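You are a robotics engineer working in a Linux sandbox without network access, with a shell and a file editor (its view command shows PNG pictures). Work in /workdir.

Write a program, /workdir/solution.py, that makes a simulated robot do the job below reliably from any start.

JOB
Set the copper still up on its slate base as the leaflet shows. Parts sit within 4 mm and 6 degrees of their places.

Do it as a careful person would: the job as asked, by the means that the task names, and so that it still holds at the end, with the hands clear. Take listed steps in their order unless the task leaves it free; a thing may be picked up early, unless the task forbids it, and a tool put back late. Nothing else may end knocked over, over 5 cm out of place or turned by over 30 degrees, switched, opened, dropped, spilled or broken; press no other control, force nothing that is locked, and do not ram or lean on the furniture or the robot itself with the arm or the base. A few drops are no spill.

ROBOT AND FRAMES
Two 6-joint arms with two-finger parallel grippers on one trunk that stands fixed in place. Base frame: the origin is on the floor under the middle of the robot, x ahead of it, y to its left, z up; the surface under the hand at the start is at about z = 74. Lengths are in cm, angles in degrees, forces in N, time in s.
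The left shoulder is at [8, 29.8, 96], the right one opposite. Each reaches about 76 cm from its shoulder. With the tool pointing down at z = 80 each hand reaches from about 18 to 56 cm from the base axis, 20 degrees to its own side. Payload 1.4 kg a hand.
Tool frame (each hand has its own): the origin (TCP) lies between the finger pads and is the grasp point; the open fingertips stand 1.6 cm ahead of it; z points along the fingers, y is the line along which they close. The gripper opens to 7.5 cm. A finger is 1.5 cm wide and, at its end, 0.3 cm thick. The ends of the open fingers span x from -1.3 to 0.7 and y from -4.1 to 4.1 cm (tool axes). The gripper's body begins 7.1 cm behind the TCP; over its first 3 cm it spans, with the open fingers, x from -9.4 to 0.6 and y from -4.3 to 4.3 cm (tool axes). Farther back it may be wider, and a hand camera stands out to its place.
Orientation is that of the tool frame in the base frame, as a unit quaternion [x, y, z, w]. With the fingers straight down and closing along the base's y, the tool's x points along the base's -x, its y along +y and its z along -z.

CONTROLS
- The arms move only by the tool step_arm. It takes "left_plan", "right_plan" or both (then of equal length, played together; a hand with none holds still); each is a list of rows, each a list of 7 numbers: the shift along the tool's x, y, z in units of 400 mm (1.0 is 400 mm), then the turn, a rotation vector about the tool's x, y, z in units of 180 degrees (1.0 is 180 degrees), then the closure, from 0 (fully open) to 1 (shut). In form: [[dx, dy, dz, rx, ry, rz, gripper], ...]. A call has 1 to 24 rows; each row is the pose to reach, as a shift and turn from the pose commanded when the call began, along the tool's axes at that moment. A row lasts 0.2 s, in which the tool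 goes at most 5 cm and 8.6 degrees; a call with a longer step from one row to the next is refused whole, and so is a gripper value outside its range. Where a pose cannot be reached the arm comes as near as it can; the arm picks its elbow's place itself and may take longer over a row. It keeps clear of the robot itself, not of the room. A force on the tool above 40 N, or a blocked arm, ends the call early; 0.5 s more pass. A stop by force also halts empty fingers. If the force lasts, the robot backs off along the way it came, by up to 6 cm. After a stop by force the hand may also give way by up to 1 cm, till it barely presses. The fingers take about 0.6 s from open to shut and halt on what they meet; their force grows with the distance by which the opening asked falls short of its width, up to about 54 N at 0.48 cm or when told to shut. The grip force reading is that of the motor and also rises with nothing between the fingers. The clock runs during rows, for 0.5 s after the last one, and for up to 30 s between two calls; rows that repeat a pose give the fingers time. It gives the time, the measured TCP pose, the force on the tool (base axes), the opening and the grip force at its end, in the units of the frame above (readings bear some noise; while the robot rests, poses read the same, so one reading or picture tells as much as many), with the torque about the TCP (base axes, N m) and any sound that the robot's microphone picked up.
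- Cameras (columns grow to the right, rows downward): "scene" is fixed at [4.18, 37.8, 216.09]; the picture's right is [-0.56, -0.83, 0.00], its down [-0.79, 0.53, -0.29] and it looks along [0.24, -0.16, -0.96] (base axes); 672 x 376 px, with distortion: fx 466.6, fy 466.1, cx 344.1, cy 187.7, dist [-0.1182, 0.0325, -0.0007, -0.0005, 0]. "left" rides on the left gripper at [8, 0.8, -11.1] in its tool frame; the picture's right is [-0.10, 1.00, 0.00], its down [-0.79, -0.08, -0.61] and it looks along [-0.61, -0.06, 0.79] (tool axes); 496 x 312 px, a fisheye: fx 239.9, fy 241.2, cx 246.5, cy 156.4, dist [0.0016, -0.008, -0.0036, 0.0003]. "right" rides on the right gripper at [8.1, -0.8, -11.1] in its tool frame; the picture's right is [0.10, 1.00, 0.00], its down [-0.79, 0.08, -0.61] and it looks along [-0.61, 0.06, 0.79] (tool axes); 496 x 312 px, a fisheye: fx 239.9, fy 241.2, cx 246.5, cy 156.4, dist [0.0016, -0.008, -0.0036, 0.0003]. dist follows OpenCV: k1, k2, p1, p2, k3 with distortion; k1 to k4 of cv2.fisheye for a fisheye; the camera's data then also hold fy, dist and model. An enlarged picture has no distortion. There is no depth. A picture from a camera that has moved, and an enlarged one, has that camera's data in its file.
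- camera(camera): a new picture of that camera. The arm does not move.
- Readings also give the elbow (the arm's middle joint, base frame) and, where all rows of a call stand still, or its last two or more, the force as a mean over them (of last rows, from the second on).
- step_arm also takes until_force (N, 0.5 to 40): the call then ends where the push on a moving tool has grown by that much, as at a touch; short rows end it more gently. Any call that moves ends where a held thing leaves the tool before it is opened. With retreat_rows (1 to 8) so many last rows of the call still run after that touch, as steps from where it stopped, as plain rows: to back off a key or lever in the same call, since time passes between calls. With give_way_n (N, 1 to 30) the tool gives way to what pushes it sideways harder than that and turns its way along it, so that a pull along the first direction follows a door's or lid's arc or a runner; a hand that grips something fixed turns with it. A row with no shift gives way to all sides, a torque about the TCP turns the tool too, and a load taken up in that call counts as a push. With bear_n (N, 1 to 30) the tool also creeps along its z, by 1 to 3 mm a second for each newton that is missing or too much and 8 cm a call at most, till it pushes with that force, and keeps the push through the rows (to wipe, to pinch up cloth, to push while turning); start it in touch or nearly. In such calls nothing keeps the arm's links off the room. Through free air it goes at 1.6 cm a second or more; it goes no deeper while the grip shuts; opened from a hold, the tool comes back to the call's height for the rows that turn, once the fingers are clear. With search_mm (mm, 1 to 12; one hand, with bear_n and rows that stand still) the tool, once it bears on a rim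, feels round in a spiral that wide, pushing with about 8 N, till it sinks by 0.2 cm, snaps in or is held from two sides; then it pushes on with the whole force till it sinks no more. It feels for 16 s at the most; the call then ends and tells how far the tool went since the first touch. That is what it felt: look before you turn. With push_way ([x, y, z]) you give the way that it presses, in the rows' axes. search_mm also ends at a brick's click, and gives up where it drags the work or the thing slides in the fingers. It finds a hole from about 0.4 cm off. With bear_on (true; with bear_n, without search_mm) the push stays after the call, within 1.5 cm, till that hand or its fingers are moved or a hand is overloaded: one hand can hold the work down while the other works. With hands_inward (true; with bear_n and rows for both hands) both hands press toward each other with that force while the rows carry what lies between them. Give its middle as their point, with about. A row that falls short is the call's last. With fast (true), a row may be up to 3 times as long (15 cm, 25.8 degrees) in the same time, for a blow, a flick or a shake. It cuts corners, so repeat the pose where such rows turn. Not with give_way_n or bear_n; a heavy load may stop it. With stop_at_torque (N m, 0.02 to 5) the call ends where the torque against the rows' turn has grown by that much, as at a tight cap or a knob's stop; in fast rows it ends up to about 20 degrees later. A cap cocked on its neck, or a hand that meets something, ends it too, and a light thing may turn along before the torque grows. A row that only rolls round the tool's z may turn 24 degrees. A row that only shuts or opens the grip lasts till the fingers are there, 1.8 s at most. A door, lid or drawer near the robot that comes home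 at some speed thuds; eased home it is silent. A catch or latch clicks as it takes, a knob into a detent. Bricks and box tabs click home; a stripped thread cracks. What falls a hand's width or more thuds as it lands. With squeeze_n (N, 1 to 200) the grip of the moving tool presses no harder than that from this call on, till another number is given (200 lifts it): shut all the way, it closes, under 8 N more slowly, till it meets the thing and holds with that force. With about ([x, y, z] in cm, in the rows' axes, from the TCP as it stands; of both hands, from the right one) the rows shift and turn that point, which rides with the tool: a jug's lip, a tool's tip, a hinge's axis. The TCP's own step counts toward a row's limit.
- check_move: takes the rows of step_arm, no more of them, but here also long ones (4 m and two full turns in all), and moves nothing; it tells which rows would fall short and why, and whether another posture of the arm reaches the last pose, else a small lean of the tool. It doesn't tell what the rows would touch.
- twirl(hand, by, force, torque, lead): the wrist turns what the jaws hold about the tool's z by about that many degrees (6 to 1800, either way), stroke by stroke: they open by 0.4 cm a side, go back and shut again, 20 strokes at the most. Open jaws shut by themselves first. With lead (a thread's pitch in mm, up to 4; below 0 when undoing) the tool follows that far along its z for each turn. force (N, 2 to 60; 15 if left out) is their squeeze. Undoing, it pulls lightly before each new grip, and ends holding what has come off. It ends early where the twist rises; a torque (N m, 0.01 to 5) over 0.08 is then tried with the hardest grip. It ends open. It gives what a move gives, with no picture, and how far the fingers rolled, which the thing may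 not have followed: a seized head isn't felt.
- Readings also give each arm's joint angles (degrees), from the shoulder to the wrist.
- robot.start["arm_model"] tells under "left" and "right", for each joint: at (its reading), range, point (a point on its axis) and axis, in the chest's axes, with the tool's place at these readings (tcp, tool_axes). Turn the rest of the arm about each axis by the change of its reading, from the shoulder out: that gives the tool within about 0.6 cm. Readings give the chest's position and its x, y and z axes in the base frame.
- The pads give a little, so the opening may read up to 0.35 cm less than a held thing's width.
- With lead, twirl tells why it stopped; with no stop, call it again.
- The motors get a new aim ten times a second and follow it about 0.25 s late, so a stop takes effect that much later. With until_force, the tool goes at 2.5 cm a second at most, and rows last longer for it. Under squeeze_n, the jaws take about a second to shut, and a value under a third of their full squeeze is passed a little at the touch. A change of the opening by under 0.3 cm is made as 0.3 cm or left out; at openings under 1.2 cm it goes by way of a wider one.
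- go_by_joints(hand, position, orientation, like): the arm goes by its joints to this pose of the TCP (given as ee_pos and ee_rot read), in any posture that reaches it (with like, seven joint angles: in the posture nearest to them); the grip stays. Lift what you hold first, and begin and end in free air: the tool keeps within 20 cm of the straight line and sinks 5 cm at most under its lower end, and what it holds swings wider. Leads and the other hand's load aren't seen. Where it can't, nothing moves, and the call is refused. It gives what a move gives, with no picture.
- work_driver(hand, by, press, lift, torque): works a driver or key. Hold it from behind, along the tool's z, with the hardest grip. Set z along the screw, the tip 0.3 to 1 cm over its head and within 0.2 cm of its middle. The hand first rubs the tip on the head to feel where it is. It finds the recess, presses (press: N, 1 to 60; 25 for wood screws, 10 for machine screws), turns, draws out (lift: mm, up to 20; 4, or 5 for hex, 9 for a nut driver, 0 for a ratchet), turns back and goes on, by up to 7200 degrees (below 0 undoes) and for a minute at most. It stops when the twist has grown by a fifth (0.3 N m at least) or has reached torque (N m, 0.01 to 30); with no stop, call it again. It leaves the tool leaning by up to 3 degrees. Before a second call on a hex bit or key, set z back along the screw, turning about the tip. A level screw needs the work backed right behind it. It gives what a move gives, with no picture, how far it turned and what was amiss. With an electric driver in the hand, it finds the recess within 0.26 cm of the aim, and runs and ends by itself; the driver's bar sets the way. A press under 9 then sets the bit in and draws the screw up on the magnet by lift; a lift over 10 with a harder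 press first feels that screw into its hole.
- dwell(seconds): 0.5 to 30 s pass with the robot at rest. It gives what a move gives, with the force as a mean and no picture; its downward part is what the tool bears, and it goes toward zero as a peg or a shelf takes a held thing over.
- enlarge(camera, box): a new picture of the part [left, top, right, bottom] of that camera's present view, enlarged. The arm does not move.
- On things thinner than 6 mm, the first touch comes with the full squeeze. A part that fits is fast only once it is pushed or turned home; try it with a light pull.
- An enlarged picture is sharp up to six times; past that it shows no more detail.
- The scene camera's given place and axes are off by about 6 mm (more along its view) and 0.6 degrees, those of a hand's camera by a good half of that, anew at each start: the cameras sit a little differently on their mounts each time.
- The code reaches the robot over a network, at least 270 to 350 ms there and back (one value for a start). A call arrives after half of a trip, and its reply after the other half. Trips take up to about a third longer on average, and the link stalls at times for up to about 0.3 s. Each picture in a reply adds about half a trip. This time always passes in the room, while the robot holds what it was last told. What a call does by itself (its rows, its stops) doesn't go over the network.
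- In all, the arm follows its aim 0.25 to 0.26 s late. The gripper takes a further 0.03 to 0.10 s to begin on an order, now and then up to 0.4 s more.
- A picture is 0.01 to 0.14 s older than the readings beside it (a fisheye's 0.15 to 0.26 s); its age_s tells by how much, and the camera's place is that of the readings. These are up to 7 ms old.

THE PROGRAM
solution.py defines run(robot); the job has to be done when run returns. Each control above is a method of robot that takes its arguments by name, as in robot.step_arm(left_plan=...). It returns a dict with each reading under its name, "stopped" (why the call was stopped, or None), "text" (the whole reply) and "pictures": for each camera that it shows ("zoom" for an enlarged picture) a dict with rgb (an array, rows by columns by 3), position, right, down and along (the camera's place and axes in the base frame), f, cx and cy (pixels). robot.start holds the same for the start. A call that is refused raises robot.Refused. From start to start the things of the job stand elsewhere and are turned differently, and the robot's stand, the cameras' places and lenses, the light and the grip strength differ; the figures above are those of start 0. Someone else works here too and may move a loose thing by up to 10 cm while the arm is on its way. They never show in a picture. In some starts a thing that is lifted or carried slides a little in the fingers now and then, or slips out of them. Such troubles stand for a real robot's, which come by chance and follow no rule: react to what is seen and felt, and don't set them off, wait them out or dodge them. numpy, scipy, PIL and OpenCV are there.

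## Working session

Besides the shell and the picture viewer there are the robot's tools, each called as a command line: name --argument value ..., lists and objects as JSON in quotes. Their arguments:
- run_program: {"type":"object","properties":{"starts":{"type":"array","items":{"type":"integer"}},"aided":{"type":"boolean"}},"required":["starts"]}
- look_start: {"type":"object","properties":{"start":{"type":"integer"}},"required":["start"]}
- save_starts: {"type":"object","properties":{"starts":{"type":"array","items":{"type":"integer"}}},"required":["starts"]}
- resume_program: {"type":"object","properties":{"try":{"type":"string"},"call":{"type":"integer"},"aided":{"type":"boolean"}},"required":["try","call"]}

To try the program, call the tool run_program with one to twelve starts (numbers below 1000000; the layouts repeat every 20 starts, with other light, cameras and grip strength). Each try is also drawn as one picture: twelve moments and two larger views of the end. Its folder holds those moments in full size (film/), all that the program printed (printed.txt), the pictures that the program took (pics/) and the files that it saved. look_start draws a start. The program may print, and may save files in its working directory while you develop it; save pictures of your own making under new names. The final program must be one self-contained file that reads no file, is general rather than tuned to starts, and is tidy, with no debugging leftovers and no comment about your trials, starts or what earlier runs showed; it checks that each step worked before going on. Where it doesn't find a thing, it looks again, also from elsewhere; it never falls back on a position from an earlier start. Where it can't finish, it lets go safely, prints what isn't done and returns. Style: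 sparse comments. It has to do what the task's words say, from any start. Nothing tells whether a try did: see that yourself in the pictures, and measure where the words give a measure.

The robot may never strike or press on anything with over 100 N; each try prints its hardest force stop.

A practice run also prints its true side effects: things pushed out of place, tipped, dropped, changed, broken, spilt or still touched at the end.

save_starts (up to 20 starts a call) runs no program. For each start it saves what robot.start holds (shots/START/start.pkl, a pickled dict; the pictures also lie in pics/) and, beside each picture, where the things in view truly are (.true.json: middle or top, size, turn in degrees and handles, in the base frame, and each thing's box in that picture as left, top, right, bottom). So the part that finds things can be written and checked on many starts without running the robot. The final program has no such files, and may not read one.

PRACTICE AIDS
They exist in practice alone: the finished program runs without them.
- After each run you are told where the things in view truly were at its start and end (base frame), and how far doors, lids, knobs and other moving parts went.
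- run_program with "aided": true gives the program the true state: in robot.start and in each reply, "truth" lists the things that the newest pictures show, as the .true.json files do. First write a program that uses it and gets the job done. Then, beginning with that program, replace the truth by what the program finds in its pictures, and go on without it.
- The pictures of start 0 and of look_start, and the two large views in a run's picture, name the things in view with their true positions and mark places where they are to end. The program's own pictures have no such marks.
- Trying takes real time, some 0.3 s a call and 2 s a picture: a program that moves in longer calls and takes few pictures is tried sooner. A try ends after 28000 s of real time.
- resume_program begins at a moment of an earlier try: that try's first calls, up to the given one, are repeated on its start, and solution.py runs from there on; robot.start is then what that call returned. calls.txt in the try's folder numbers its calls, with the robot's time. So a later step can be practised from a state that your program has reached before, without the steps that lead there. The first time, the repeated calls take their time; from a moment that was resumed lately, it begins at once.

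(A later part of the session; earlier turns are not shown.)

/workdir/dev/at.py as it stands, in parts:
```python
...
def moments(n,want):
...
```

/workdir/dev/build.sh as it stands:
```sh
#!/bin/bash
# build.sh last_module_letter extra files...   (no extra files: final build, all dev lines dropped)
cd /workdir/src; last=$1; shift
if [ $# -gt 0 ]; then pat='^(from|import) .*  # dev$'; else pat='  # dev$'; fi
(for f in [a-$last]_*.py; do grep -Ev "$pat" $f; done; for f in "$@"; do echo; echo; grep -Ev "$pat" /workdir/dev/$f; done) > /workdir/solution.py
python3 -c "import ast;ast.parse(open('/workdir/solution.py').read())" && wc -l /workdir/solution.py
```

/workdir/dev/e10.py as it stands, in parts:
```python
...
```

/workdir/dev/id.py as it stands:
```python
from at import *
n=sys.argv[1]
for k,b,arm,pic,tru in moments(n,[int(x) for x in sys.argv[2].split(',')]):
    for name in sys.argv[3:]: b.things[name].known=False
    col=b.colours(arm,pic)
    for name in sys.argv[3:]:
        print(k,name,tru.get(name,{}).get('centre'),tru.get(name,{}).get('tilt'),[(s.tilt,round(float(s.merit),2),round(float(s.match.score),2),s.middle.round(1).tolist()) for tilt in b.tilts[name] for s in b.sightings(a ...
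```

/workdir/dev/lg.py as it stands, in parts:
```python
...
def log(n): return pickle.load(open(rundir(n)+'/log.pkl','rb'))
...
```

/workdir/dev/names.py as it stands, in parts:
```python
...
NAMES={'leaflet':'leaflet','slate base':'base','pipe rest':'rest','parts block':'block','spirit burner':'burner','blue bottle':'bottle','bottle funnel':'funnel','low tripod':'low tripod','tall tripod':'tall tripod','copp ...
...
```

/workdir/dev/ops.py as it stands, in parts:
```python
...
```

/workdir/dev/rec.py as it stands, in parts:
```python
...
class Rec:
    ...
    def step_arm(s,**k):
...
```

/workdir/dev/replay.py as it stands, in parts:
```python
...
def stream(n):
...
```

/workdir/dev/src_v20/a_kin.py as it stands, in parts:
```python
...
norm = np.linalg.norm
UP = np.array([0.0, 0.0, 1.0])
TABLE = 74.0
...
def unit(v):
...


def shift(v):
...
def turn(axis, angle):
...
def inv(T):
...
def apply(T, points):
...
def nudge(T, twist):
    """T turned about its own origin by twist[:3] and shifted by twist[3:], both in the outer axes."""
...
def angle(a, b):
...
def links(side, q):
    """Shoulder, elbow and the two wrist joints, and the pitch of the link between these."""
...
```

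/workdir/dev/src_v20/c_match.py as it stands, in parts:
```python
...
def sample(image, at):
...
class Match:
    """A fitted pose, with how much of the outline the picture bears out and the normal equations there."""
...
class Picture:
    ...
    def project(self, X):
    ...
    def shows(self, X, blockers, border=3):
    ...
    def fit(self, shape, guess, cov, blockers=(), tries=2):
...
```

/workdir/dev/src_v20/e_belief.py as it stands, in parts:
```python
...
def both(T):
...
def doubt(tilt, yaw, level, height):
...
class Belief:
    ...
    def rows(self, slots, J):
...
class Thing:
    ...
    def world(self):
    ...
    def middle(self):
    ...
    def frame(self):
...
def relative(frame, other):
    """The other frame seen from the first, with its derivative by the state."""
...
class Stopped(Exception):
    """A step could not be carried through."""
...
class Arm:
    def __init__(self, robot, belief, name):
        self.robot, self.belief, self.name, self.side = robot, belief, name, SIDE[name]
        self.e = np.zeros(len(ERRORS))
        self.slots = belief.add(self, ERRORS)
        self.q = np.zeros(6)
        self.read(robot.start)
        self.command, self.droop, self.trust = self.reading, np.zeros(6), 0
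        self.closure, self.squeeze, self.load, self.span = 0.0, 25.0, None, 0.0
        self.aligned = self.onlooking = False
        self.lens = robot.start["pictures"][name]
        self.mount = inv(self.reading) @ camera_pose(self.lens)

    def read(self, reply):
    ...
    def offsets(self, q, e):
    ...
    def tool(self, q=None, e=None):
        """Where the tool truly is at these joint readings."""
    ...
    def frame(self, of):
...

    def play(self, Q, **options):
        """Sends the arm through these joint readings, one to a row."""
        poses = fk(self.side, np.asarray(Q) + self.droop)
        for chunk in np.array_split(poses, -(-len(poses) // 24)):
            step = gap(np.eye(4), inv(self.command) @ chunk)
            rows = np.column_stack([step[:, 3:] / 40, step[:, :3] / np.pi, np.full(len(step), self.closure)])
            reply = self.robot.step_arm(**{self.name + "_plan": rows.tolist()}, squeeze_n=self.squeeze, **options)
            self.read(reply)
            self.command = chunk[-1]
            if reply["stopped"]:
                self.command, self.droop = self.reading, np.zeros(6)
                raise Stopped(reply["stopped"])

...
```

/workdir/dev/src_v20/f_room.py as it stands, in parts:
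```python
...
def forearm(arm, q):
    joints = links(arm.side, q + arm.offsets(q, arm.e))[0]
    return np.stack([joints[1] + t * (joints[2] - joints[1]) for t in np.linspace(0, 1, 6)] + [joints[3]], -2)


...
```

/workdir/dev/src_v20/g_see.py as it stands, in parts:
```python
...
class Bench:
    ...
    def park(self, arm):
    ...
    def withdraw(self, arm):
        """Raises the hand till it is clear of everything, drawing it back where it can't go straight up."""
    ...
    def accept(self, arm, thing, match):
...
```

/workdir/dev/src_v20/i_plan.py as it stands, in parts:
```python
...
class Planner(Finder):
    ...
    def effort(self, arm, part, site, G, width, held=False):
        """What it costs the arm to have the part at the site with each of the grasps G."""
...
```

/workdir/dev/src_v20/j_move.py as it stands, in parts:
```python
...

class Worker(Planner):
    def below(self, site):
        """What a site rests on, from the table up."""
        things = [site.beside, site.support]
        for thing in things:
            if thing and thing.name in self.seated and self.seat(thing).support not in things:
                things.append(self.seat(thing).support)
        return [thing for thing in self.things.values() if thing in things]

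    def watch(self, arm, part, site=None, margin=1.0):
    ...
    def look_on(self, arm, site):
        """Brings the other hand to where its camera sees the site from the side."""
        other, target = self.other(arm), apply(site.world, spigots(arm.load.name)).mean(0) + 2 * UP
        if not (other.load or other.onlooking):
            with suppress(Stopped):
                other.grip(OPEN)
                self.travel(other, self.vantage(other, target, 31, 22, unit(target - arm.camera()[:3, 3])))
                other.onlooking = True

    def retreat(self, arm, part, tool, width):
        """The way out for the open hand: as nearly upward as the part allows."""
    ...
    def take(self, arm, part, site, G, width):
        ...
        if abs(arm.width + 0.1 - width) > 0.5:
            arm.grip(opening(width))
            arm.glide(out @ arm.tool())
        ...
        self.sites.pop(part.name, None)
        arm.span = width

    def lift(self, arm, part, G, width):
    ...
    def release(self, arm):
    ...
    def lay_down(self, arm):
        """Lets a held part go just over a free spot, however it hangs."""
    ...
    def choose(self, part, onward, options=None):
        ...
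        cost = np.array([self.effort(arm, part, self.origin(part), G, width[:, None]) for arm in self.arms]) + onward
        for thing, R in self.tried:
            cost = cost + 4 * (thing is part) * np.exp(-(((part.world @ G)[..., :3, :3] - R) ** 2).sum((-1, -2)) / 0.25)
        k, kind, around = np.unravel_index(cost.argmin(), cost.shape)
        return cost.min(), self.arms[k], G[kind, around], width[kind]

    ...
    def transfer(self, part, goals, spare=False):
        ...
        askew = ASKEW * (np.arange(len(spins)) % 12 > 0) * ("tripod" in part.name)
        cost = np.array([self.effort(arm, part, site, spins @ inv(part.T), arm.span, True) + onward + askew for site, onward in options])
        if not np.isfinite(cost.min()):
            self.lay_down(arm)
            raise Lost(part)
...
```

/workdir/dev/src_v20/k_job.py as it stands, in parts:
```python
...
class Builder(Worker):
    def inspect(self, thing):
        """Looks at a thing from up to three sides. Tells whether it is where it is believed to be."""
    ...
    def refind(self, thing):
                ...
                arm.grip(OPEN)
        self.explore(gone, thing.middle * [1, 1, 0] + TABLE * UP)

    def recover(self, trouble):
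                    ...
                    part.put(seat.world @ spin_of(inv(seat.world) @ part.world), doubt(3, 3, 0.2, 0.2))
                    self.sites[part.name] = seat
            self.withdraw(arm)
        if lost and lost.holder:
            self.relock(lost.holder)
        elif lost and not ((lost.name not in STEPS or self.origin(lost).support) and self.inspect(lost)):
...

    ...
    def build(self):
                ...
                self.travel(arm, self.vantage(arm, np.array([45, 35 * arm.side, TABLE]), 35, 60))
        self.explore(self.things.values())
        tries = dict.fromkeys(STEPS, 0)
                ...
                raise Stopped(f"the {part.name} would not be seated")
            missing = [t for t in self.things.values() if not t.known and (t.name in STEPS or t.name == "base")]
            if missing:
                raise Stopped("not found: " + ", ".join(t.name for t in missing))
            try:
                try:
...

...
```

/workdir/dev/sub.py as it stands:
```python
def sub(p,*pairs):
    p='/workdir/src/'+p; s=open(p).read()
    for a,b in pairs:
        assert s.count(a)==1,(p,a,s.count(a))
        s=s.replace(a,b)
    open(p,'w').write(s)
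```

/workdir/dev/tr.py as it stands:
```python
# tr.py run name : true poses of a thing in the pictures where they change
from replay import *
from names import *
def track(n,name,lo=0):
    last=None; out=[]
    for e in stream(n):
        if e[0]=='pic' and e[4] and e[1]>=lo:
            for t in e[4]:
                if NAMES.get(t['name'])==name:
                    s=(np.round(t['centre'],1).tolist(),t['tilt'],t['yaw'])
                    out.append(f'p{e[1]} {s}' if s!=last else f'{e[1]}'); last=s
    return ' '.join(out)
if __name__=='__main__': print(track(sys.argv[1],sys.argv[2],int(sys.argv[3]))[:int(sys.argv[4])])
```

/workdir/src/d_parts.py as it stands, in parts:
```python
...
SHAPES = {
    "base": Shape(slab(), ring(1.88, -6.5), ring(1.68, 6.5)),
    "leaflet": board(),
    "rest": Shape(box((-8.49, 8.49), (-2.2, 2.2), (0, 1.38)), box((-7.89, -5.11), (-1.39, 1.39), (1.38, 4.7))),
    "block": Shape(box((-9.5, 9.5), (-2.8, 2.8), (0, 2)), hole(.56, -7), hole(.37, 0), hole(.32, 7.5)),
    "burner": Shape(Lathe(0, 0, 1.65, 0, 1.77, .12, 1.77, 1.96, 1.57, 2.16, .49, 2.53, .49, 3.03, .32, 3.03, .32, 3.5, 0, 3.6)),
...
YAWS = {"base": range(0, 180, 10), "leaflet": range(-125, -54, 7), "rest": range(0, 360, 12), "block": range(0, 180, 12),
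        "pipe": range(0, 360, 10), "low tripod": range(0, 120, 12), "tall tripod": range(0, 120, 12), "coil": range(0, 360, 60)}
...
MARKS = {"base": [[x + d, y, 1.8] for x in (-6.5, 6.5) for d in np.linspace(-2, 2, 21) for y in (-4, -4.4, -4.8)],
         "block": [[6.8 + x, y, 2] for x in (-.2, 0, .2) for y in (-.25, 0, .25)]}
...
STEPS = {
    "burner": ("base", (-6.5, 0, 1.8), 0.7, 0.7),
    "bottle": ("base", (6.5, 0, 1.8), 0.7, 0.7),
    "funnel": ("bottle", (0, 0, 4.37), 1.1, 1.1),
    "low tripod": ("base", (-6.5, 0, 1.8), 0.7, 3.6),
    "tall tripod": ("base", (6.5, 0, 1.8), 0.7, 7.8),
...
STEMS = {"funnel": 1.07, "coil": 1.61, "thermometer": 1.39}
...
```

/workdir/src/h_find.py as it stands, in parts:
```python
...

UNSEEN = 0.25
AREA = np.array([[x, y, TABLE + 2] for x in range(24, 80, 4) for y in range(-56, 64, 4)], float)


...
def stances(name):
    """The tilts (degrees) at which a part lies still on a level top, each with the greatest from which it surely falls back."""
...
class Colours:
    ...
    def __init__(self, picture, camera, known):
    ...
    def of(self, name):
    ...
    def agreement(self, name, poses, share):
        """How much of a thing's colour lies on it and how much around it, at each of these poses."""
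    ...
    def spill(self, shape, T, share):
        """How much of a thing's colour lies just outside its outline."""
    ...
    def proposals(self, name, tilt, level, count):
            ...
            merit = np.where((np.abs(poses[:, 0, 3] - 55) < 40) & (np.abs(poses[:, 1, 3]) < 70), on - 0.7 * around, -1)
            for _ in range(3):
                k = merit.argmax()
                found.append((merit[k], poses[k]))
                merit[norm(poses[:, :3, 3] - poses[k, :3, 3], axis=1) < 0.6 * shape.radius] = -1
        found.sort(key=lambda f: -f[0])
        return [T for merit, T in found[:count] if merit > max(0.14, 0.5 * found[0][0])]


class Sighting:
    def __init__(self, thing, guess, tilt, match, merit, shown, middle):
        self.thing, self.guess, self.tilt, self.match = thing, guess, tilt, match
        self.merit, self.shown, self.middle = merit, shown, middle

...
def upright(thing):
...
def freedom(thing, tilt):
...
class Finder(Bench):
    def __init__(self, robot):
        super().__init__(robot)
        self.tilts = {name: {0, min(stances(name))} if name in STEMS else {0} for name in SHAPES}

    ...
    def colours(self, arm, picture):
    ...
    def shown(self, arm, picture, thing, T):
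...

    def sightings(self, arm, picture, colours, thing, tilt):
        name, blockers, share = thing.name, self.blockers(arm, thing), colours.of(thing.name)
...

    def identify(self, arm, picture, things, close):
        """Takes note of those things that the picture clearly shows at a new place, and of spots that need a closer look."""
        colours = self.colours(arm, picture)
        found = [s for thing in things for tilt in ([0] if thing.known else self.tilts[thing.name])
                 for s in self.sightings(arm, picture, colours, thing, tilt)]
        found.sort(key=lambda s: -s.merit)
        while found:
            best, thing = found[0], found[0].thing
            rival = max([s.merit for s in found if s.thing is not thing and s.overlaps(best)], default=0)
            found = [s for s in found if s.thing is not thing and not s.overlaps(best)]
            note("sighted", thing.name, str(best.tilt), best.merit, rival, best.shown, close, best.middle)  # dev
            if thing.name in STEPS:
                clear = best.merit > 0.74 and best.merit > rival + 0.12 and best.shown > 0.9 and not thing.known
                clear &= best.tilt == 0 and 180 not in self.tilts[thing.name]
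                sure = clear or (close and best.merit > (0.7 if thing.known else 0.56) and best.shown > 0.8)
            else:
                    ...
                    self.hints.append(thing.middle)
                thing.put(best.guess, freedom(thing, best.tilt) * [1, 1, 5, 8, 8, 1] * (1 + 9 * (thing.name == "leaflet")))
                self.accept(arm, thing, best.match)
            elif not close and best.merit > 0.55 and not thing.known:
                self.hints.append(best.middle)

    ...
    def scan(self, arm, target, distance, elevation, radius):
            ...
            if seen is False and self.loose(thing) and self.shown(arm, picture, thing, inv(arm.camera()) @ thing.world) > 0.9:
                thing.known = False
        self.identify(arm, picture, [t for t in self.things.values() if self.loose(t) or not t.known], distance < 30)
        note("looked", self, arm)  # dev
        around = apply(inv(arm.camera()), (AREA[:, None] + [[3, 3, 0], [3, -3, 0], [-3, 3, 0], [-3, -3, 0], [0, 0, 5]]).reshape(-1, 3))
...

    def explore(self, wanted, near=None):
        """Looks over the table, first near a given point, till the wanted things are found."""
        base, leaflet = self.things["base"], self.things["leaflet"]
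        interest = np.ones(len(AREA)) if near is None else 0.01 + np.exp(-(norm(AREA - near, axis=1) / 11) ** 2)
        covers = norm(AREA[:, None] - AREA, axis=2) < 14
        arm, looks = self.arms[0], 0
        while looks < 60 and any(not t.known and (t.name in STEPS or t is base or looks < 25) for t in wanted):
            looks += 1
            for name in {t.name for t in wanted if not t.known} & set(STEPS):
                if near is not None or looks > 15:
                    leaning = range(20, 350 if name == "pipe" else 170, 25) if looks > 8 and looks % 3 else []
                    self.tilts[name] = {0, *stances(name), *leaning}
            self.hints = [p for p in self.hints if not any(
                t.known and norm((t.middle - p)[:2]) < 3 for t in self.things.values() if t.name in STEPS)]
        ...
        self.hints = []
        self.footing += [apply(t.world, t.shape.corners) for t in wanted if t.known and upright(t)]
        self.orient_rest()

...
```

View /workdir/dev/a.png

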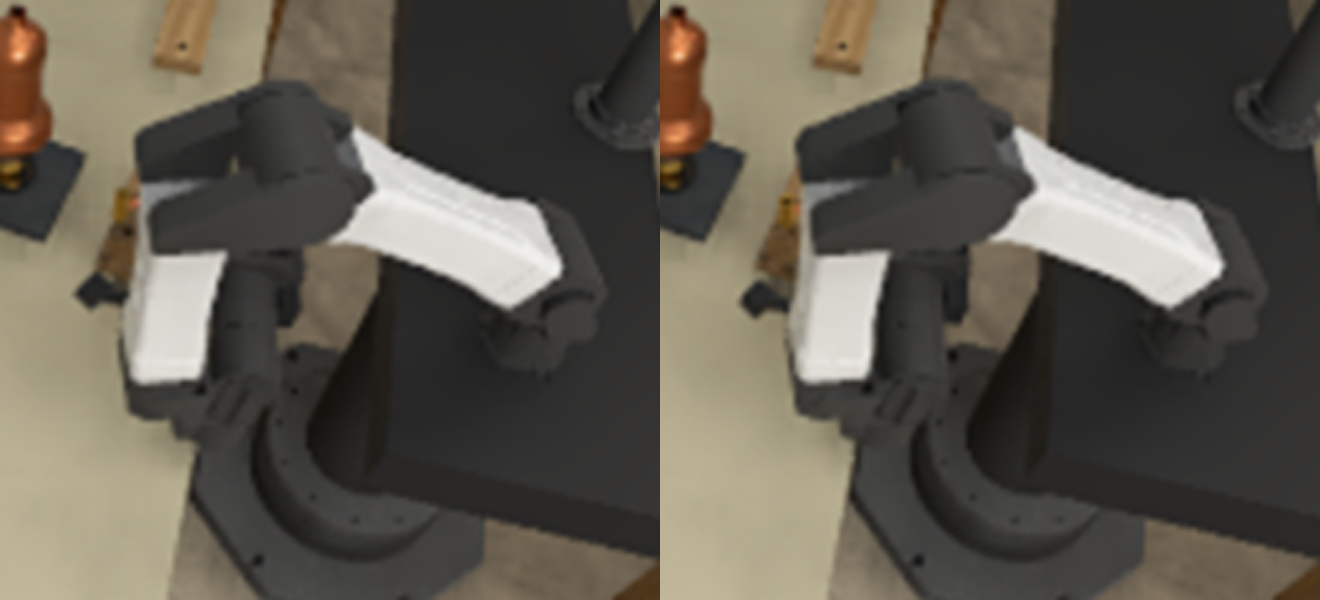

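View /workdir/dev/b.png

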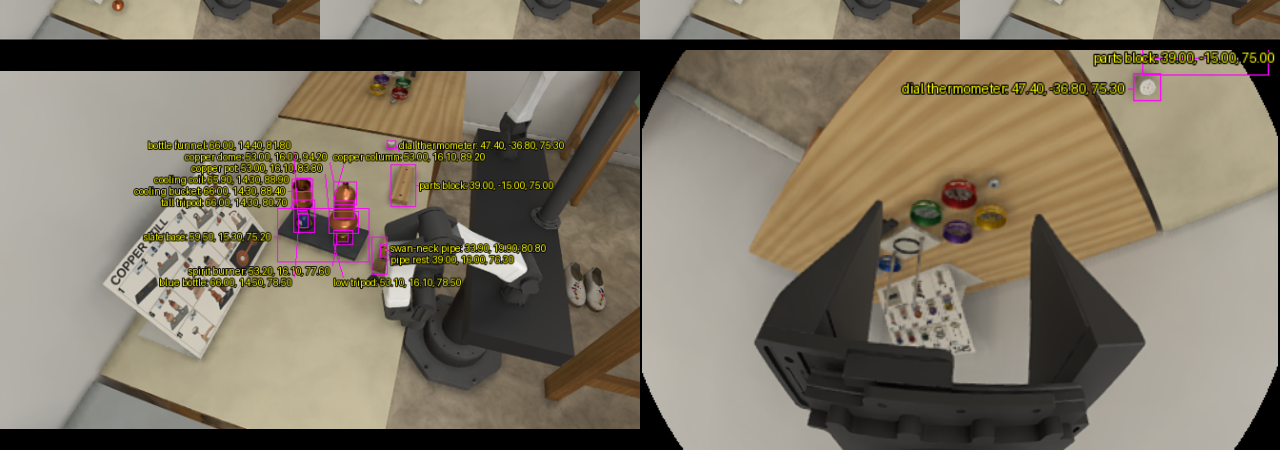

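```bash
cd /workdir/dev; awk '/TROUBLE induced t=.* c502/{f=1} f' ../runs/020_start63/log.txt | cut -c1-130 | head -90; python3 tr.py 20.63 pipe 195 700
```

```text
TROUBLE induced t=1100 c502
     dropped pipe
   p190 c509 tall t:58 bottle:67 rest:70 coil:52 bucket:72 low tr:36 pot:81 block:83 base:87
     sighted pipe 0 0.53 0.00 0.86 0 33.39 -17.13 78.02
   p190 c509
   p191 c512 block:61 rest:73 tall t:60 funnel:69 bucket:68 pot:59 low tr:47 base:70
     sighted pipe 0 0.60 0.00 0.89 0 33.47 -18.68 77.98
   p191 c512
   p192 c514 rest:60 tall t:54 base:57
   p192 c514
   p193 c516 block:63 rest:75 thermo:56 base:80
   p193 c516
   p194 c518
   p194 c518
   p195 c520 pot:71 column:68 dome:62 base:96
   p195 c520
   p196 c522 rest:75 tall t:49 bottle:61 bucket:64 coil:47 block:59 low tr:40 pot:73 base:78
     sighted pipe 0 0.76 0.00 1.00 0 32.93 -18.04 77.98
   p196 c522
     plan pipe 3.33
PICK pipe right tilt 54 t=1153 c522 cpu 94
   p197 c526 pipe:20 rest:69 base:55
   p198 c527 pipe:21 rest:68 base:54
TROUBLE the pipe is not where it was t=1166 c527
   p199 c535 rest:79 tall t:56 bottle:75 bucket:84 low tr:44 block:76 base:84
     sighted pipe 0 0.71 0.00 1.00 0 34.51 -14.87 77.98
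   p199 c535
   p200 c539 rest:67 tall t:52 base:84
   p200 c539
   p201 c541 rest:64 tall t:57 bottle:50 block:75 funnel:75 bucket:65 coil:53 low tr:41 pot:70 column:36 base:69
     sighted pipe 0 0.63 0.00 1.00 0 33.66 -18.62 78.00
   p201 c541
   p202 c543 rest:78 tall t:54 bottle:63 funnel:58 base:55
   p202 c543
   p203 c545 thermo:57 block:71
   p203 c545
   p204 c547 low tr:22 pot:68 column:54 dome:61 tall t:62 bucket:79 base:73
   p204 c547
   p205 c549 tall t:42 bottle:62 bucket:68 rest:80 coil:49 base:79
   p205 c549
   p206 c552 block:74 thermo:50 rest:95
   p206 c552
   p207 c554 thermo:58
   p207 c554
   p208 c557
     sighted pipe 345 0.60 0.00 1.00 0 60.78 50.06 78.46
   p208 c557
   p209 c559
     sighted pipe 320 0.67 0.00 0.73 1 56.09 52.34 78.13
   p209 c559
   p210 c561
   p210 c561
   p211 c563 base:88
     sighted pipe 345 0.46 0.00 1.00 0 63.79 13.78 76.85
   p211 c563
   p212 c565
     sighted pipe 170 0.57 0.00 0.97 0 29.54 50.27 77.52
   p212 c565
   p213 c567
   p213 c567
   p214 c569 low tr:49 pot:80 tall t:66 bottle:68 column:72 bucket:76 coil:52 dome:68 rest:88 base:87
     sighted pipe 0 0.68 0.00 0.46 0 33.73 -16.46 77.98
   p214 c569
   p215 c572 rest:78 tall t:57 bottle:65 funnel:60 base:60
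     sighted pipe 345 0.83 0.00 0.73 1 32.73 -23.73 76.78
   p215 c572
   p216 c574 block:59 thermo:64 rest:80
   p216 c574
   p217 c576 rest:73 tall t:59 block:76 low tr:37 base:61
     sighted pipe 170 0.72 0.00 0.94 0 33.96 -18.40 77.42
   p217 c576
   p218 c578 rest:71 tall t:52 bottle:73 funnel:51 base:67
     sighted pipe 195 0.65 0.00 1.00 1 33.68 -20.01 77.76
   p218 c578
     plan pipe inf
     plan pipe inf
TROUBLE the pipe is not where it was t=1309 c578
   p219 c584 tall t:54 rest:67 bottle:68 funnel:59 bucket:69 coil:55 low tr:43 pot:86 base:87
     sighted thermometer 0 0.58 0.00 0.67 0 40.96 -4.85 77.16
   p219 c584
   p220 c586 rest:68 tall t:56 bottle:74 funnel:62 bucket:61 coil:51 block:74 low tr:39 base:80
     sighted pipe 0 0.58 0.00 1.00 0 33.30 -16.97 78.00
   p220 c586
   p221 c589 rest:67 block:71 base:91
   p221 c589
   p222 c591 pot:74 column:61 tall t:51 dome:56 bucket:70 coil:49 base:84
   p222 c591
   p223 c593 rest:61 block:78 tall t:57 thermo:58 base:80
     sighted pipe 0 0.75 0.00 1.00 0 33.51 -17.44 78.00
   p223 c593
p195 ([33.3, -18.1, 76.4], 11, -106.0) 196 197 198 199 200 201 202 203 204 205 206 207 208 209 210 211 212 213 214 215 216 217 218 219 220 221 222 223 224 225 226 227 228 229 230 231 232 233 234 235 236 237 238 239 240 241 242 243 244 245 246 247 248 249 250 251 252 253 254 255 256 257 258 259 260 261 262 263 264 265 266 267 268 269 270 271 272 273 274 275 276 277 278 279 280 281 282 283 284 285
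```

```bash
cd /workdir/dev; cat > slips.py <<'E'
from replay import *
from names import *
import glob,re
for d in sorted(glob.glob('/workdir/runs/0[12]*_start*')):
    n=re.sub(r'.*/0*(\d+)_start',r'\1.',d)
    if not os.path.exists(d+'/log.txt') or 'left the tool' not in open(d+'/log.txt').read(): continue
    shut={}; last=None; pend=None; truth={}
    for e in stream(n):
        if e[0]=='op' and e[1]=='pass_to' and e[3]: shut[e[3]]=(e[2],last['t'],np.array(last[e[3]+'_ee_pos']))
        if e[0]=='step':
            last=e[3]
            if last['stopped'] and 'left the tool' in last['stopped']:
                side='left' if '(left' in last['stopped'] else 'right'
                if side not in shut: continue
                nm,t,p=shut[side]; q=np.array(last[side+'_ee_pos']); pend=nm,f"{n:6} {nm:11} after {last['t']-t:4.0f}s moved {norm((q-p)[:2]):4.1f} up {q[2]-p[2]:4.1f}",q
        if e[0]=='pic' and pend and e[4]:
            for t in e[4]:
                if NAMES.get(t['name'])==pend[0]: print(pend[1],'-> off',round(norm((np.array(t['centre'])-pend[2])[:2]),1),'z',t['centre'][2],'tilt',t['tilt']); pend=None; break
E
python3 slips.py 2>&1 | tail -40
```

```text
17.51  bottle      after    7s moved 12.4 up  6.1 -> off 7.0 z 75.6 tilt 89
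18.44  bucket      after    8s moved 13.8 up 11.5 -> off 17.0 z 76.9 tilt 90
18.56  coil        after    7s moved  1.9 up 12.2 -> off 6.2 z 76.3 tilt 90
19.61  burner      after   10s moved 19.0 up  9.1 -> off 4.4 z 76.2 tilt 15
19.63  tall tripod after    7s moved  6.0 up  5.5 -> off 7.7 z 77.6 tilt 82
20.61  coil        after    7s moved  5.9 up 10.1 -> off 10.2 z 76.3 tilt 90
20.63  bucket      after    8s moved 23.4 up 15.1 -> off 4.6 z 77.5 tilt 0
20.63  pipe        after    2s moved  0.2 up  2.7 -> off 0.8 z 78.0 tilt 0
20.64  dome        after    7s moved  6.5 up 11.5 -> off 5.9 z 76.9 tilt 0
20.69  pot         after    3s moved  0.3 up  2.6 -> off 0.7 z 77.3 tilt 0
20.73  dome        after    2s moved  0.1 up  2.5 -> off 0.4 z 76.9 tilt 0
```

```bash
cd /workdir/dev; python3 - <<'E'
from sub import sub
s=open('/workdir/src/h_find.py').read()
a=s.index('    def sightings('); b=s.index('    def identify(')
s=s[:a]+'''    def rated(self, arm, picture, colours, thing, guess, play, match):
        T, share = arm.camera() @ match.T, colours.of(thing.name)
        merit = match.score + 0.4 * colours.agreement(thing.name, T[None], share)[0, 0] - colours.spill(thing.shape, match.T, share)
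        return Sighting(thing, guess, play, match, merit, self.shown(arm, picture, thing, match.T), apply(T, thing.shape.middle))

    def sightings(self, arm, picture, colours, thing, tilt):
        name, blockers, play = thing.name, self.blockers(arm, thing), freedom(thing, tilt)
        camera = arm.frame(arm.camera)
        R = both(inv(camera[0]))
        for guess in colours.proposals(name, tilt, self.level, 12 if tilt % 180 else 7 if name in YAWS else 3):
            T, J = relative(camera, (guess, 0 * camera[1]))
            if self.shown(arm, picture, thing, T) < (0.4 if name == "leaflet" else 0.65):
                continue
            cov = J @ self.belief.P @ J.T + R @ np.diag(play ** 2) @ R.T
            match = picture.fit(thing.shape, T, cov, blockers, 1)
            if match.score < (0.15 if thing in self.fallen else 0.3):
                continue
            if name in MARKS:
                spots = [apply(match.T @ turn(2, a), MARKS[name]) for a in (0, np.pi)]
                clear = picture.shows(spots[0], blockers) & picture.shows(spots[1], blockers)
                if clear.mean() < 0.45:
                    continue
                half = turn(2, np.pi * np.argmax([sample(picture.rgb, picture.project(X[clear])).mean() for X in spots]))
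                guess, match = guess @ half, Match(match.T @ half)
            match = max(match, picture.fit(thing.shape, match.T, 0.2 * cov, blockers, 1), key=lambda m: m.score)
            yield self.rated(arm, picture, colours, thing, guess, play, match)

    def wander(self, arm, picture, colours, best):
        """Lets a sighting drift to any pose that fits better: a fallen part may lie on or against something."""
        thing, blockers, centre = best.thing, self.blockers(arm, best.thing), shift(best.thing.shape.middle)
        for size in np.geomspace(1, 0.3, 30):
            T = best.match.T @ centre
            twist = self.rng.normal(0, doubt(20, 20, 0.5, 0.5)) + np.r_[0, 0, 0, self.rng.normal(0, 2) * unit(T[:3, 3])]
            match = picture.fit(thing.shape, nudge(T, size * twist) @ inv(centre), np.diag(doubt(8, 8, 0.7, 0.7) ** 2), blockers, 1)
            guess = arm.camera() @ match.T
            if match.score > best.match.score and apply(guess, thing.shape.corners)[:, 2].min() > TABLE - 0.6:
                new = self.rated(arm, picture, colours, thing, guess, doubt(10, 10, 0.7, 1.5), match)
                new.merit -= 0.1
                best = new if new.shown > 0.65 and new.merit > best.merit - 0.1 * (best.play[5] < 1) else best
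        return best

'''+s[b:]
open('/workdir/src/h_find.py','w').write(s)
sub('h_find.py',('''    def __init__(self, thing, guess, tilt, match, merit, shown, middle):
        self.thing, self.guess, self.tilt, self.match = thing, guess, tilt, match
''','''    def __init__(self, thing, guess, play, match, merit, shown, middle):
        self.thing, self.guess, self.play, self.match = thing, guess, play, match
'''),('''        self.tilts = {name: {0, min''','''        self.fallen = set()
        self.tilts = {name: {0, min'''))
E
cat > wa.py <<'E'
from at import *
import time
n,name=sys.argv[1:3]
for k,b,arm,pic,tru in moments(n,range(int(sys.argv[3]),int(sys.argv[4]))):
    th=b.things[name]; th.known=False; b.fallen={th}
    t=tru.get(name); c=np.array(t['centre']) if t else np.zeros(3); X=apply(inv(arm.camera()),c[None])
    vis=pic.shows(X,b.blockers(arm),20)[0]; t0=time.time()
    col=b.colours(arm,pic); ss=sorted([s for tilt in {0,*stances(name)} for s in b.sightings(arm,pic,col,th,tilt)],key=lambda s:-s.merit)
    f=lambda s:f'm{s.merit:.2f} s{s.match.score:.2f} sh{s.shown:.1f} off{norm((s.middle-c)[:2]):.0f} dz{s.middle[2]-c[2]:.1f} t{angle((arm.camera()@s.match.T)[:3,2],UP):.0f}'
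    if ss: w=max([b.wander(arm,pic,col,s) for s in ss[:3]],key=lambda s:s.merit); print(k,f'd{norm(X):.0f}' if vis else '--',f(ss[0]),'|',f(w),f'{time.time()-t0:.0f}s')
E
python3 wa.py 20.63 pipe 190 230
```

```text
190 d47 m0.58 s0.43 sh0.9 off2 dz0.8 t1 | m0.57 s0.62 sh0.7 off1 dz1.6 t36 2s
191 d44 m0.60 s0.45 sh0.9 off1 dz1.6 t0 | m0.60 s0.53 sh0.9 off1 dz1.7 t10 2s
192 d26 m0.49 s0.32 sh1.0 off1 dz1.5 t1 | m0.87 s0.69 sh1.0 off1 dz-0.0 t11 2s
194 -- m0.40 s0.32 sh0.7 off54 dz1.1 t1 | m0.97 s0.87 sh0.7 off58 dz-0.2 t43 1s
196 d43 m0.78 s0.51 sh1.0 off0 dz1.4 t0 | m0.92 s0.73 sh1.0 off1 dz-0.1 t11 2s
197 d17 m0.61 s0.46 sh0.7 off7 dz1.1 t1 | m0.61 s0.46 sh0.7 off7 dz1.1 t1 2s
198 d17 m0.60 s0.46 sh0.7 off7 dz1.1 t1 | m0.76 s0.69 sh0.7 off2 dz-0.2 t16 2s
199 d51 m0.77 s0.54 sh0.8 off3 dz0.6 t1 | m0.93 s0.70 sh1.0 off1 dz0.2 t10 2s
200 d28 m0.52 s0.27 sh1.0 off1 dz1.4 t1 | m0.97 s0.77 sh1.0 off1 dz0.1 t11 2s
201 d40 m0.68 s0.42 sh1.0 off1 dz1.6 t0 | m0.89 s0.70 sh1.0 off1 dz-0.3 t9 2s
202 d26 m0.49 s0.26 sh1.0 off1 dz1.0 t1 | m0.64 s0.48 sh1.0 off1 dz0.3 t7 2s
203 -- m0.39 s0.35 sh0.7 off48 dz1.0 t1 | m0.99 s0.90 sh0.7 off53 dz-0.9 t44 1s
205 -- m0.23 s0.18 sh0.9 off10 dz3.3 t0 | m0.35 s0.47 sh0.8 off16 dz5.0 t25 2s
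206 -- m0.35 s0.23 sh0.7 off6 dz1.7 t1 | m0.28 s0.28 sh0.7 off7 dz-0.2 t21 1s
208 -- m0.41 s0.25 sh1.0 off72 dz1.3 t1 | m0.53 s0.46 sh1.0 off72 dz3.4 t17 2s
209 -- m0.59 s0.45 sh0.7 off74 dz1.2 t0 | m0.83 s0.82 sh0.7 off74 dz4.0 t18 2s
211 -- m0.24 s0.24 sh1.0 off43 dz0.4 t2 | m0.43 s0.53 sh1.0 off44 dz3.8 t37 2s
212 -- m0.46 s0.34 sh0.7 off72 dz-1.5 t89 | m0.39 s0.37 sh0.7 off71 dz-1.5 t63 2s
213 -- m0.36 s0.33 sh0.7 off65 dz0.8 t1 | m0.33 s0.23 sh0.8 off68 dz-2.1 t97 2s
214 -- m0.39 s0.37 sh0.6 off1 dz-0.3 t77 | m0.41 s0.51 sh0.7 off44 dz3.8 t55 1s
215 d24 m0.68 s0.45 sh0.8 off1 dz0.5 t2 | m0.88 s0.71 sh1.0 off1 dz0.1 t11 2s
217 d40 m0.59 s0.39 sh1.0 off2 dz1.4 t0 | m0.71 s0.61 sh1.0 off1 dz2.5 t26 2s
218 d34 m0.54 s0.34 sh0.9 off7 dz1.7 t1 | m0.51 s0.40 sh0.8 off7 dz0.9 t10 2s
219 d49 m0.62 s0.47 sh1.0 off2 dz0.7 t1 | m0.97 s0.75 sh1.0 off1 dz-0.4 t11 2s
220 d50 m0.59 s0.45 sh1.0 off2 dz0.9 t1 | m0.90 s0.72 sh1.0 off1 dz0.7 t10 2s
221 d29 m0.49 s0.28 sh1.0 off1 dz1.4 t1 | m1.00 s0.79 sh1.0 off1 dz0.1 t11 2s
223 d36 m0.75 s0.48 sh1.0 off1 dz1.6 t0 | m0.98 s0.76 sh1.0 off1 dz-0.1 t11 2s
224 d18 m0.31 s0.22 sh0.9 off5 dz-0.4 t77 | m0.37 s0.40 sh0.7 off13 dz-0.0 t88 2s
225 d18 m0.35 s0.23 sh0.9 off2 dz1.1 t1 | m0.34 s0.36 sh0.7 off3 dz-0.5 t15 2s
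226 d49 m0.62 s0.37 sh1.0 off14 dz0.7 t1 | m0.94 s0.76 sh1.0 off1 dz-0.3 t12 2s
227 d53 m0.72 s0.49 sh1.0 off2 dz2.0 t1 | m0.98 s0.81 sh1.0 off1 dz-0.4 t12 2s
228 d26 m0.47 s0.25 sh0.8 off7 dz0.8 t1 | m0.81 s0.65 sh1.0 off1 dz0.1 t11 2s
```

```bash
cd /workdir/dev; python3 - <<'E'
from sub import sub
sub('h_find.py',
('''    def __init__(self, thing, guess, play, match, merit, shown, middle):
        self.thing, self.guess, self.play, self.match = thing, guess, play, match
        self.merit, self.shown, self.middle = merit, shown, middle
''','''    def __init__(self, thing, guess, play, match, merit, shown, world):
        self.thing, self.guess, self.play, self.match = thing, guess, play, match
        self.merit, self.shown, self.world, self.middle = merit, shown, world, apply(world, thing.shape.middle)
'''),
('self.shown(arm, picture, thing, match.T), apply(T, thing.shape.middle))','self.shown(arm, picture, thing, match.T), T)'),
('''        self.fallen = set()
        self.tilts = {name: {0, min(stances(name))} if name in STEMS else {0} for name in SHAPES}
''','''        self.fallen = set()

    def tilts(self, thing):
        if thing in self.fallen:
            return {0, *stances(thing.name)}
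        return {0, min(stances(thing.name))} if thing.name in STEMS and not thing.known else {0}
'''),
('''                new = self.rated(arm, picture, colours, thing, guess, doubt(10, 10, 0.7, 1.5), match)
                new.merit -= 0.1
                best = new if new.shown > 0.65 and new.merit > best.merit - 0.1 * (best.play[5] < 1) else best
        return best
''','''                new = self.rated(arm, picture, colours, thing, guess, ADRIFT, match)
                best = new if new.shown > 0.85 and new.merit > best.merit else best
        return Sighting(thing, best.guess, best.play, best.match, best.merit - 0.14, best.shown, best.world)
'''),
('UNSEEN = 0.25\n','UNSEEN = 0.25\nADRIFT = doubt(10, 10, 0.7, 1.5)\n'),
('''        colours = self.colours(arm, picture)
        found = [s for thing in things for tilt in ([0] if thing.known else self.tilts[thing.name])
                 for s in self.sightings(arm, picture, colours, thing, tilt)]
        found.sort(key=lambda s: -s.merit)
''','''        colours = self.colours(arm, picture)
        found = [s for thing in things for tilt in self.tilts(thing) for s in self.sightings(arm, picture, colours, thing, tilt)]
        found.sort(key=lambda s: -s.merit)
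        found += [self.wander(arm, picture, colours, s) for thing in self.fallen for s in [s for s in found if s.thing is thing][:3]]
        found = sorted([s for s in found if s.match.score > 0.4 and s.merit > 0.45], key=lambda s: -s.merit)
'''),
('str(best.tilt), best.merit','str(round(angle(best.world[:3, 2], UP))) + "~" * (best.play is ADRIFT), best.merit'),
('''                clear &= best.tilt == 0 and 180 not in self.tilts[thing.name]
''','''                clear &= upright(best) and thing not in self.fallen
'''),
('''freedom(thing, best.tilt) * [1, 1, 5, 8, 8, 1] * (1 + 9 * (thing.name == "leaflet")))
                self.accept(arm, thing, best.match)
''','''best.play * [1, 1, 5, 8, 8, 1] * (1 + 9 * (thing.name == "leaflet")))
                self.accept(arm, thing, best.match)
                self.fallen = [t for t in self.fallen if t is not thing]
'''),
('self.fallen = set()','self.fallen = []'),
('''                thing.known = False
''','''                thing.known = False
                self.hints.append(thing.middle)
'''),
('''    def explore(self, wanted, near=None):
        """Looks over the table, first near a given point, till the wanted things are found."""
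''','''    def missing(self):
        return [t for t in self.things.values() if not t.known and (t.name in STEPS or t.name == "base")]

    def explore(self, near=None):
        """Looks over the table, first near a given point, till everything is found."""
'''),
('''        while looks < 60 and any(not t.known and (t.name in STEPS or t is base or looks < 25) for t in wanted):
            looks += 1
            for name in {t.name for t in wanted if not t.known} & set(STEPS):
                if near is not None or looks > 15:
                    leaning = range(20, 350 if name == "pipe" else 170, 25) if looks > 8 and looks % 3 else []
                    self.tilts[name] = {0, *stances(name), *leaning}
''','''        while (looks < 60 and self.missing()) or (looks < 25 and near is None and not all(t.known for t in self.things.values())):
            looks += 1
            self.fallen = [t for t in self.missing() if t is not base and (near is not None or looks > 15)]
'''),
('''        self.footing += [apply(t.world, t.shape.corners) for t in wanted if t.known and upright(t)]
''','''        self.footing = self.footing or [apply(t.world, t.shape.corners) for t in self.things.values() if t.known]
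'''),
)
sub('k_job.py',
('''        self.explore(gone, thing.middle * [1, 1, 0] + TABLE * UP)
''','''        for _ in range(3):
            self.explore(thing.middle * [1, 1, 0] + TABLE * UP)
            if not thing.known or self.inspect(thing):
                return
            thing.known = False
'''),
('self.explore(self.things.values())','self.explore()'),
('''            missing = [t for t in self.things.values() if not t.known and (t.name in STEPS or t.name == "base")]
            if missing:
                raise Stopped("not found: " + ", ".join(t.name for t in missing))
''','''            if self.missing():
                raise Stopped("not found: " + ", ".join(t.name for t in self.missing()))
'''),
('''                    self.sites[part.name] = seat
''','''                    self.sites[part.name] = seat
            elif part:
                arm.failures.append(arm.tool()[:3, :3])
'''),
('''            with suppress(Stopped):
                self.withdraw(arm)
                if arm.load:
                    self.lay_down(arm)
                self.park(arm)
''','''            for _ in range(3):
                with suppress(Stopped):
                    self.withdraw(arm)
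                    if arm.load:
                        self.lay_down(arm)
            with suppress(Stopped):
                if arm.load:
                    self.release(arm)
                self.park(arm)
'''),
)
sub('j_move.py',
('''        arm.span = width
''','''        arm.span, arm.failures = width, []
'''),
('''        for thing, R in self.tried:
            cost = cost + 4 * (thing is part) * np.exp(-(((part.world @ G)[..., :3, :3] - R) ** 2).sum((-1, -2)) / 0.25)
''','''        cost = cost + 4 * likeness(part.world @ G, [R for thing, R in self.tried if thing is part])
'''),
('''class Worker(Planner):
''','''def likeness(tools, turns):
    """How many of some turns each tool pose is close to."""
    return sum(np.exp(-((tools[..., :3, :3] - R) ** 2).sum((-1, -2)) / 0.25) for R in turns)


class Worker(Planner):
'''),
('''        cost = np.array([self.effort(arm, part, site, spins @ inv(part.T), arm.span, True) + onward + askew for site, onward in options])
        if not np.isfinite(cost.min()):
''','''        G = spins @ inv(part.T)
        cost = np.array([self.effort(arm, part, site, G, arm.span, True) + onward + askew + 6 * likeness(site.world @ G, arm.failures)
                         for site, onward in options])
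        if not np.isfinite(cost.min()) or len(arm.failures) > 4:
'''),
)
sub('e_belief.py',
('''        self.aligned = self.onlooking = False
''','''        self.aligned = self.onlooking = False
        self.failures = []
'''),
('''            reply = self.robot.step_arm(**{self.name + "_plan": rows.tolist()}, squeeze_n=self.squeeze, **options)
''','''            try:
                reply = self.robot.step_arm(**{self.name + "_plan": rows.tolist()}, squeeze_n=self.squeeze)
            except self.robot.Refused as refusal:
                raise Stopped(str(refusal)) from refusal
'''),
('def play(self, Q, **options):','def play(self, Q):'),
)
sub('f_room.py',
('''    joints = links(arm.side, q + arm.offsets(q, arm.e))[0]
    return np.stack([joints[1] + t * (joints[2] - joints[1]) for t in np.linspace(0, 1, 6)] + [joints[3]], -2)
''','''    """Points along the forearm, and those of the wrist and of its motor, which juts out."""
    q = q + arm.offsets(q, arm.e)
    joints, pitch = links(arm.side, q)
    motor = joints[3] + 5.5 * (turn(2, q[..., 0]) @ turn(1, pitch))[..., :3, 0]
    return np.stack([joints[1] + t * (joints[2] - joints[1]) for t in np.linspace(0, 1, 6)] + [joints[3], motor], -2)
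'''))
E
grep -n "\.tilts\|\.tilt\b\|explore(\|footing" *.py ../src/*.py | grep -v "^e[0-8]\|^fd\|^f[0-9]" | cut -c1-170; cat dry.sh; cat cov.py | head -40
```

```text
at.py:12:        b.footing=[apply(t.world,t.shape.corners) for t in b.things.values() if t.known]
cov.py:9:    b.footing=[apply(t.world,t.shape.corners) for t in b.things.values() if t.known]
id.py:7:        print(k,name,tru.get(name,{}).get('centre'),tru.get(name,{}).get('tilt'),[(s.tilt,round(float(s.merit),2),round(float(s.match.score),2),s.middle.round(1).
reg.py:12:            ss=[s for tilt in b.tilts[name] for s in b.sightings(arm,pic,col,th,tilt)]
reg.py:16:            out.append((n,k,name,vis,bg.merit if bg else 0,bg and bg.tilt,bf.merit if bf else 0,what,bf and what and norm((np.array(tru[what]['centre'])-bf.midd
../src/g_see.py:26:        self.sites, self.hints, self.looked, self.tried, self.footing = {}, [], [], [], []
../src/h_find.py:205:        found = [s for thing in things for tilt in self.tilts(thing) for s in self.sightings(arm, picture, colours, thing, tilt)]
../src/h_find.py:256:    def explore(self, near=None):
../src/h_find.py:284:        self.footing = self.footing or [apply(t.world, t.shape.corners) for t in self.things.values() if t.known]
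../src/i_plan.py:156:        table = cover(np.zeros(CELLS, np.uint8), np.vstack(self.footing), 1)
../src/k_job.py:49:            self.explore(thing.middle * [1, 1, 0] + TABLE * UP)
../src/k_job.py:179:        self.explore()
cd /workdir/dev; (timeout 560 python3 fk8.py 0 1 2 3 4 5 6 7 8 9 > /tmp/o1 2>&1 &) ; timeout 560 python3 fk8.py 10 11 12 13 14 15 16 17 18 19 > /tmp/o2 2>&1; while pgrep -f fk8.py >/dev/null; do sleep 1; done; cat /tmp/o1 /tmp/o2 | grep -v "is set up" | sed -E 's/burne. bottl. funne.//; s/low t. tall . pot. bucke. steam.//; s/colum. baske. dome.//; s/\{.*\}//; s/ +[0-9]+s [0-9]+ [0-9]+ [0-9]+ slack [-0-9.]+ +//'| cut -c1-200
# coverage of the planner over random drop poses
from fake import *
import time,os
def bench(k,upto):
    r=Fake(k); TR=truth_poses(r.start['truth']); b=Builder(r)
    if k%20==11:
        TR['coil']=shift([46.5,-10.2,76.34])@turn(2,rad(8))@turn(1,rad(90)); TR['block']=shift([40.9,-15.5,74])@turn(2,rad(-82))
    for n,T in TR.items(): b.things[n].put(T,doubt(.1,.5,.03,.02))
    b.footing=[apply(t.world,t.shape.corners) for t in b.things.values() if t.known]
    if k%20 in(6,8,15): b.things['base'].T=shift([-{6:1.5,8:7.5,15:3}[k%20],0,0])@b.things['base'].T
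    for n in STEPS:
        if n==upto: break
        t=b.things[n]; t.T=b.seat(t).world; b.seated.add(n)
    for a in b.arms: a.q=a.solve(shift([27,50*a.side,105])@aim(.8*a.side,.35))[0]
    return b
def drop(b,part,rng,tilt):
    p0=part.middle; d=unit((b.seat(part).world[:3,3]-p0)*[1,1,0]); room=b.room(None,(part,)); base=b.things['base']
    for _ in range(200):
        T=laid(part.name,turn(2,rng.uniform(0,7))@turn(0,rad(tilt))@turn(2,0 if part.name=='pipe' else rng.uniform(0,7)))[0]
        p=(p0+d*rng.uniform(2,12))*[1,1,0]+rng.normal(0,[2,2,0]); z=b.level(p[None]+75*UP)[0]
        hit=lambda p:(room.tops[cell(apply(shift(p+z*UP)@T,part.shape.skin))]>apply(shift(p+z*UP)@T,part.shape.skin)[:,2]+.05).any()
        if hit(p): continue
        way=unit(rng.normal(0,[1,1,0])+d)*.25
        for _ in range(int(rng.uniform(0,32))):
            if hit(p+way) or b.level((p+way)[None]+75*UP)[0]!=z: break
            p=p+way
        return shift(p+z*UP)@T
def test(b,part):
    t=time.time(); value=b.plan(part,[b.seat(part)])[0]; c=b.choose(part,value)[0]
    if np.isfinite(c): return f'D{c:.0f}'
    v,opt=b.detour(part,value); H=grasps(part.name,True)[:2]; c=b.choose(part,v,H)[0]
    if np.isfinite(c): return f'S{c:.0f}'+(f'/{time.time()-t:.0f}s' if os.environ.get('T') else '')
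    return 'NOHOLD' if not np.isfinite(b.choose(part,0,H)[0]) else 'NOWAY%d'%len(opt)
if __name__=='__main__':
    N=int(sys.argv[1])
    for name in [n for n in STEPS if any(n.startswith(a) for a in sys.argv[2:])]:
        for tilt in [t for t in stances(name) if t or os.environ.get('Z')]:
            out=[]
            for i in range(N):
                rng=np.random.default_rng(i*1000+tilt); k=int(rng.integers(20)); b=bench(k,name); part=b.things[name]; T=drop(b,part,rng,tilt)
```

```bash
cd /workdir/dev; python3 - <<'E'
from sub import sub
sub('h_find.py',('(looks < 25 and near is None and not all(t.known for t in self.things.values()))','(looks < patience and not all(t.known for t in self.things.values()))'),
('        arm, looks = self.arms[0], 0\n','        arm, looks, patience = self.arms[0], 0, 25 if near is None else 8\n'))
E
sed -i 's/b.tilts\[name\]/b.tilts(b.things[name])/; s/bg and bg.tilt/bg and not upright(bg)/; s/(s.tilt,/(round(angle(s.world[:3,2],UP)),/' reg.py id.py; grep -n "Refused\|explore" fake.py fk8.py | cut -c1-200; bash dry.sh
```

```text
fake.py:5:    Refused=ValueError
0coilL  pipeR [1 144 40] thermR
1coilR  pipeL [1 124 33] thermL
2coilR  pipeL [1 94 32] thermR
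3coilR  pipeR [1 102 31] thermR
4coilL  pipeL [1 83 31] thermR thermL
5coilR  pipeL [1 138 32] thermL
6baseR pull 1.5 pull -0.0  low tL low tR tall R potL potR buckeR steamL steamR coilR  pipeR [1 127 33] thermL thermR
7coilR  pipeL [1 93 33] thermR
8baseR pull 7.5 pull -0.0   coilR  pipeL [1 77 34] thermL
9coilR  pipeL [1 110 32] thermR
10coilR  pipeR [1 120 33] thermR thermL
11coilR  pipeL [1 77 35] thermL
12burneL bottlL blocker bucket buckeR funneR  coilL  pipeL [1 105 33] thermL
13coilR  pipeL [1 62 36] thermR
14steamR coilR  pipeL pipeR [1 109 34] thermR
15baseL pull 3.0 pull -0.0   coilR  pipeL [1 91 30] thermL
16coilR  pipeR [1 75 34] thermR thermL
17coilL  pipeL [1 30 32] thermR thermL
18coilL  pipeR [1 113 32] thermL
19coilR  pipeL [1 111 32] thermR thermL
```

```bash
cd /workdir/dev; ./build.sh k names.py ops.py rec.py e10.py
```

```text
2206 /workdir/solution.py
```

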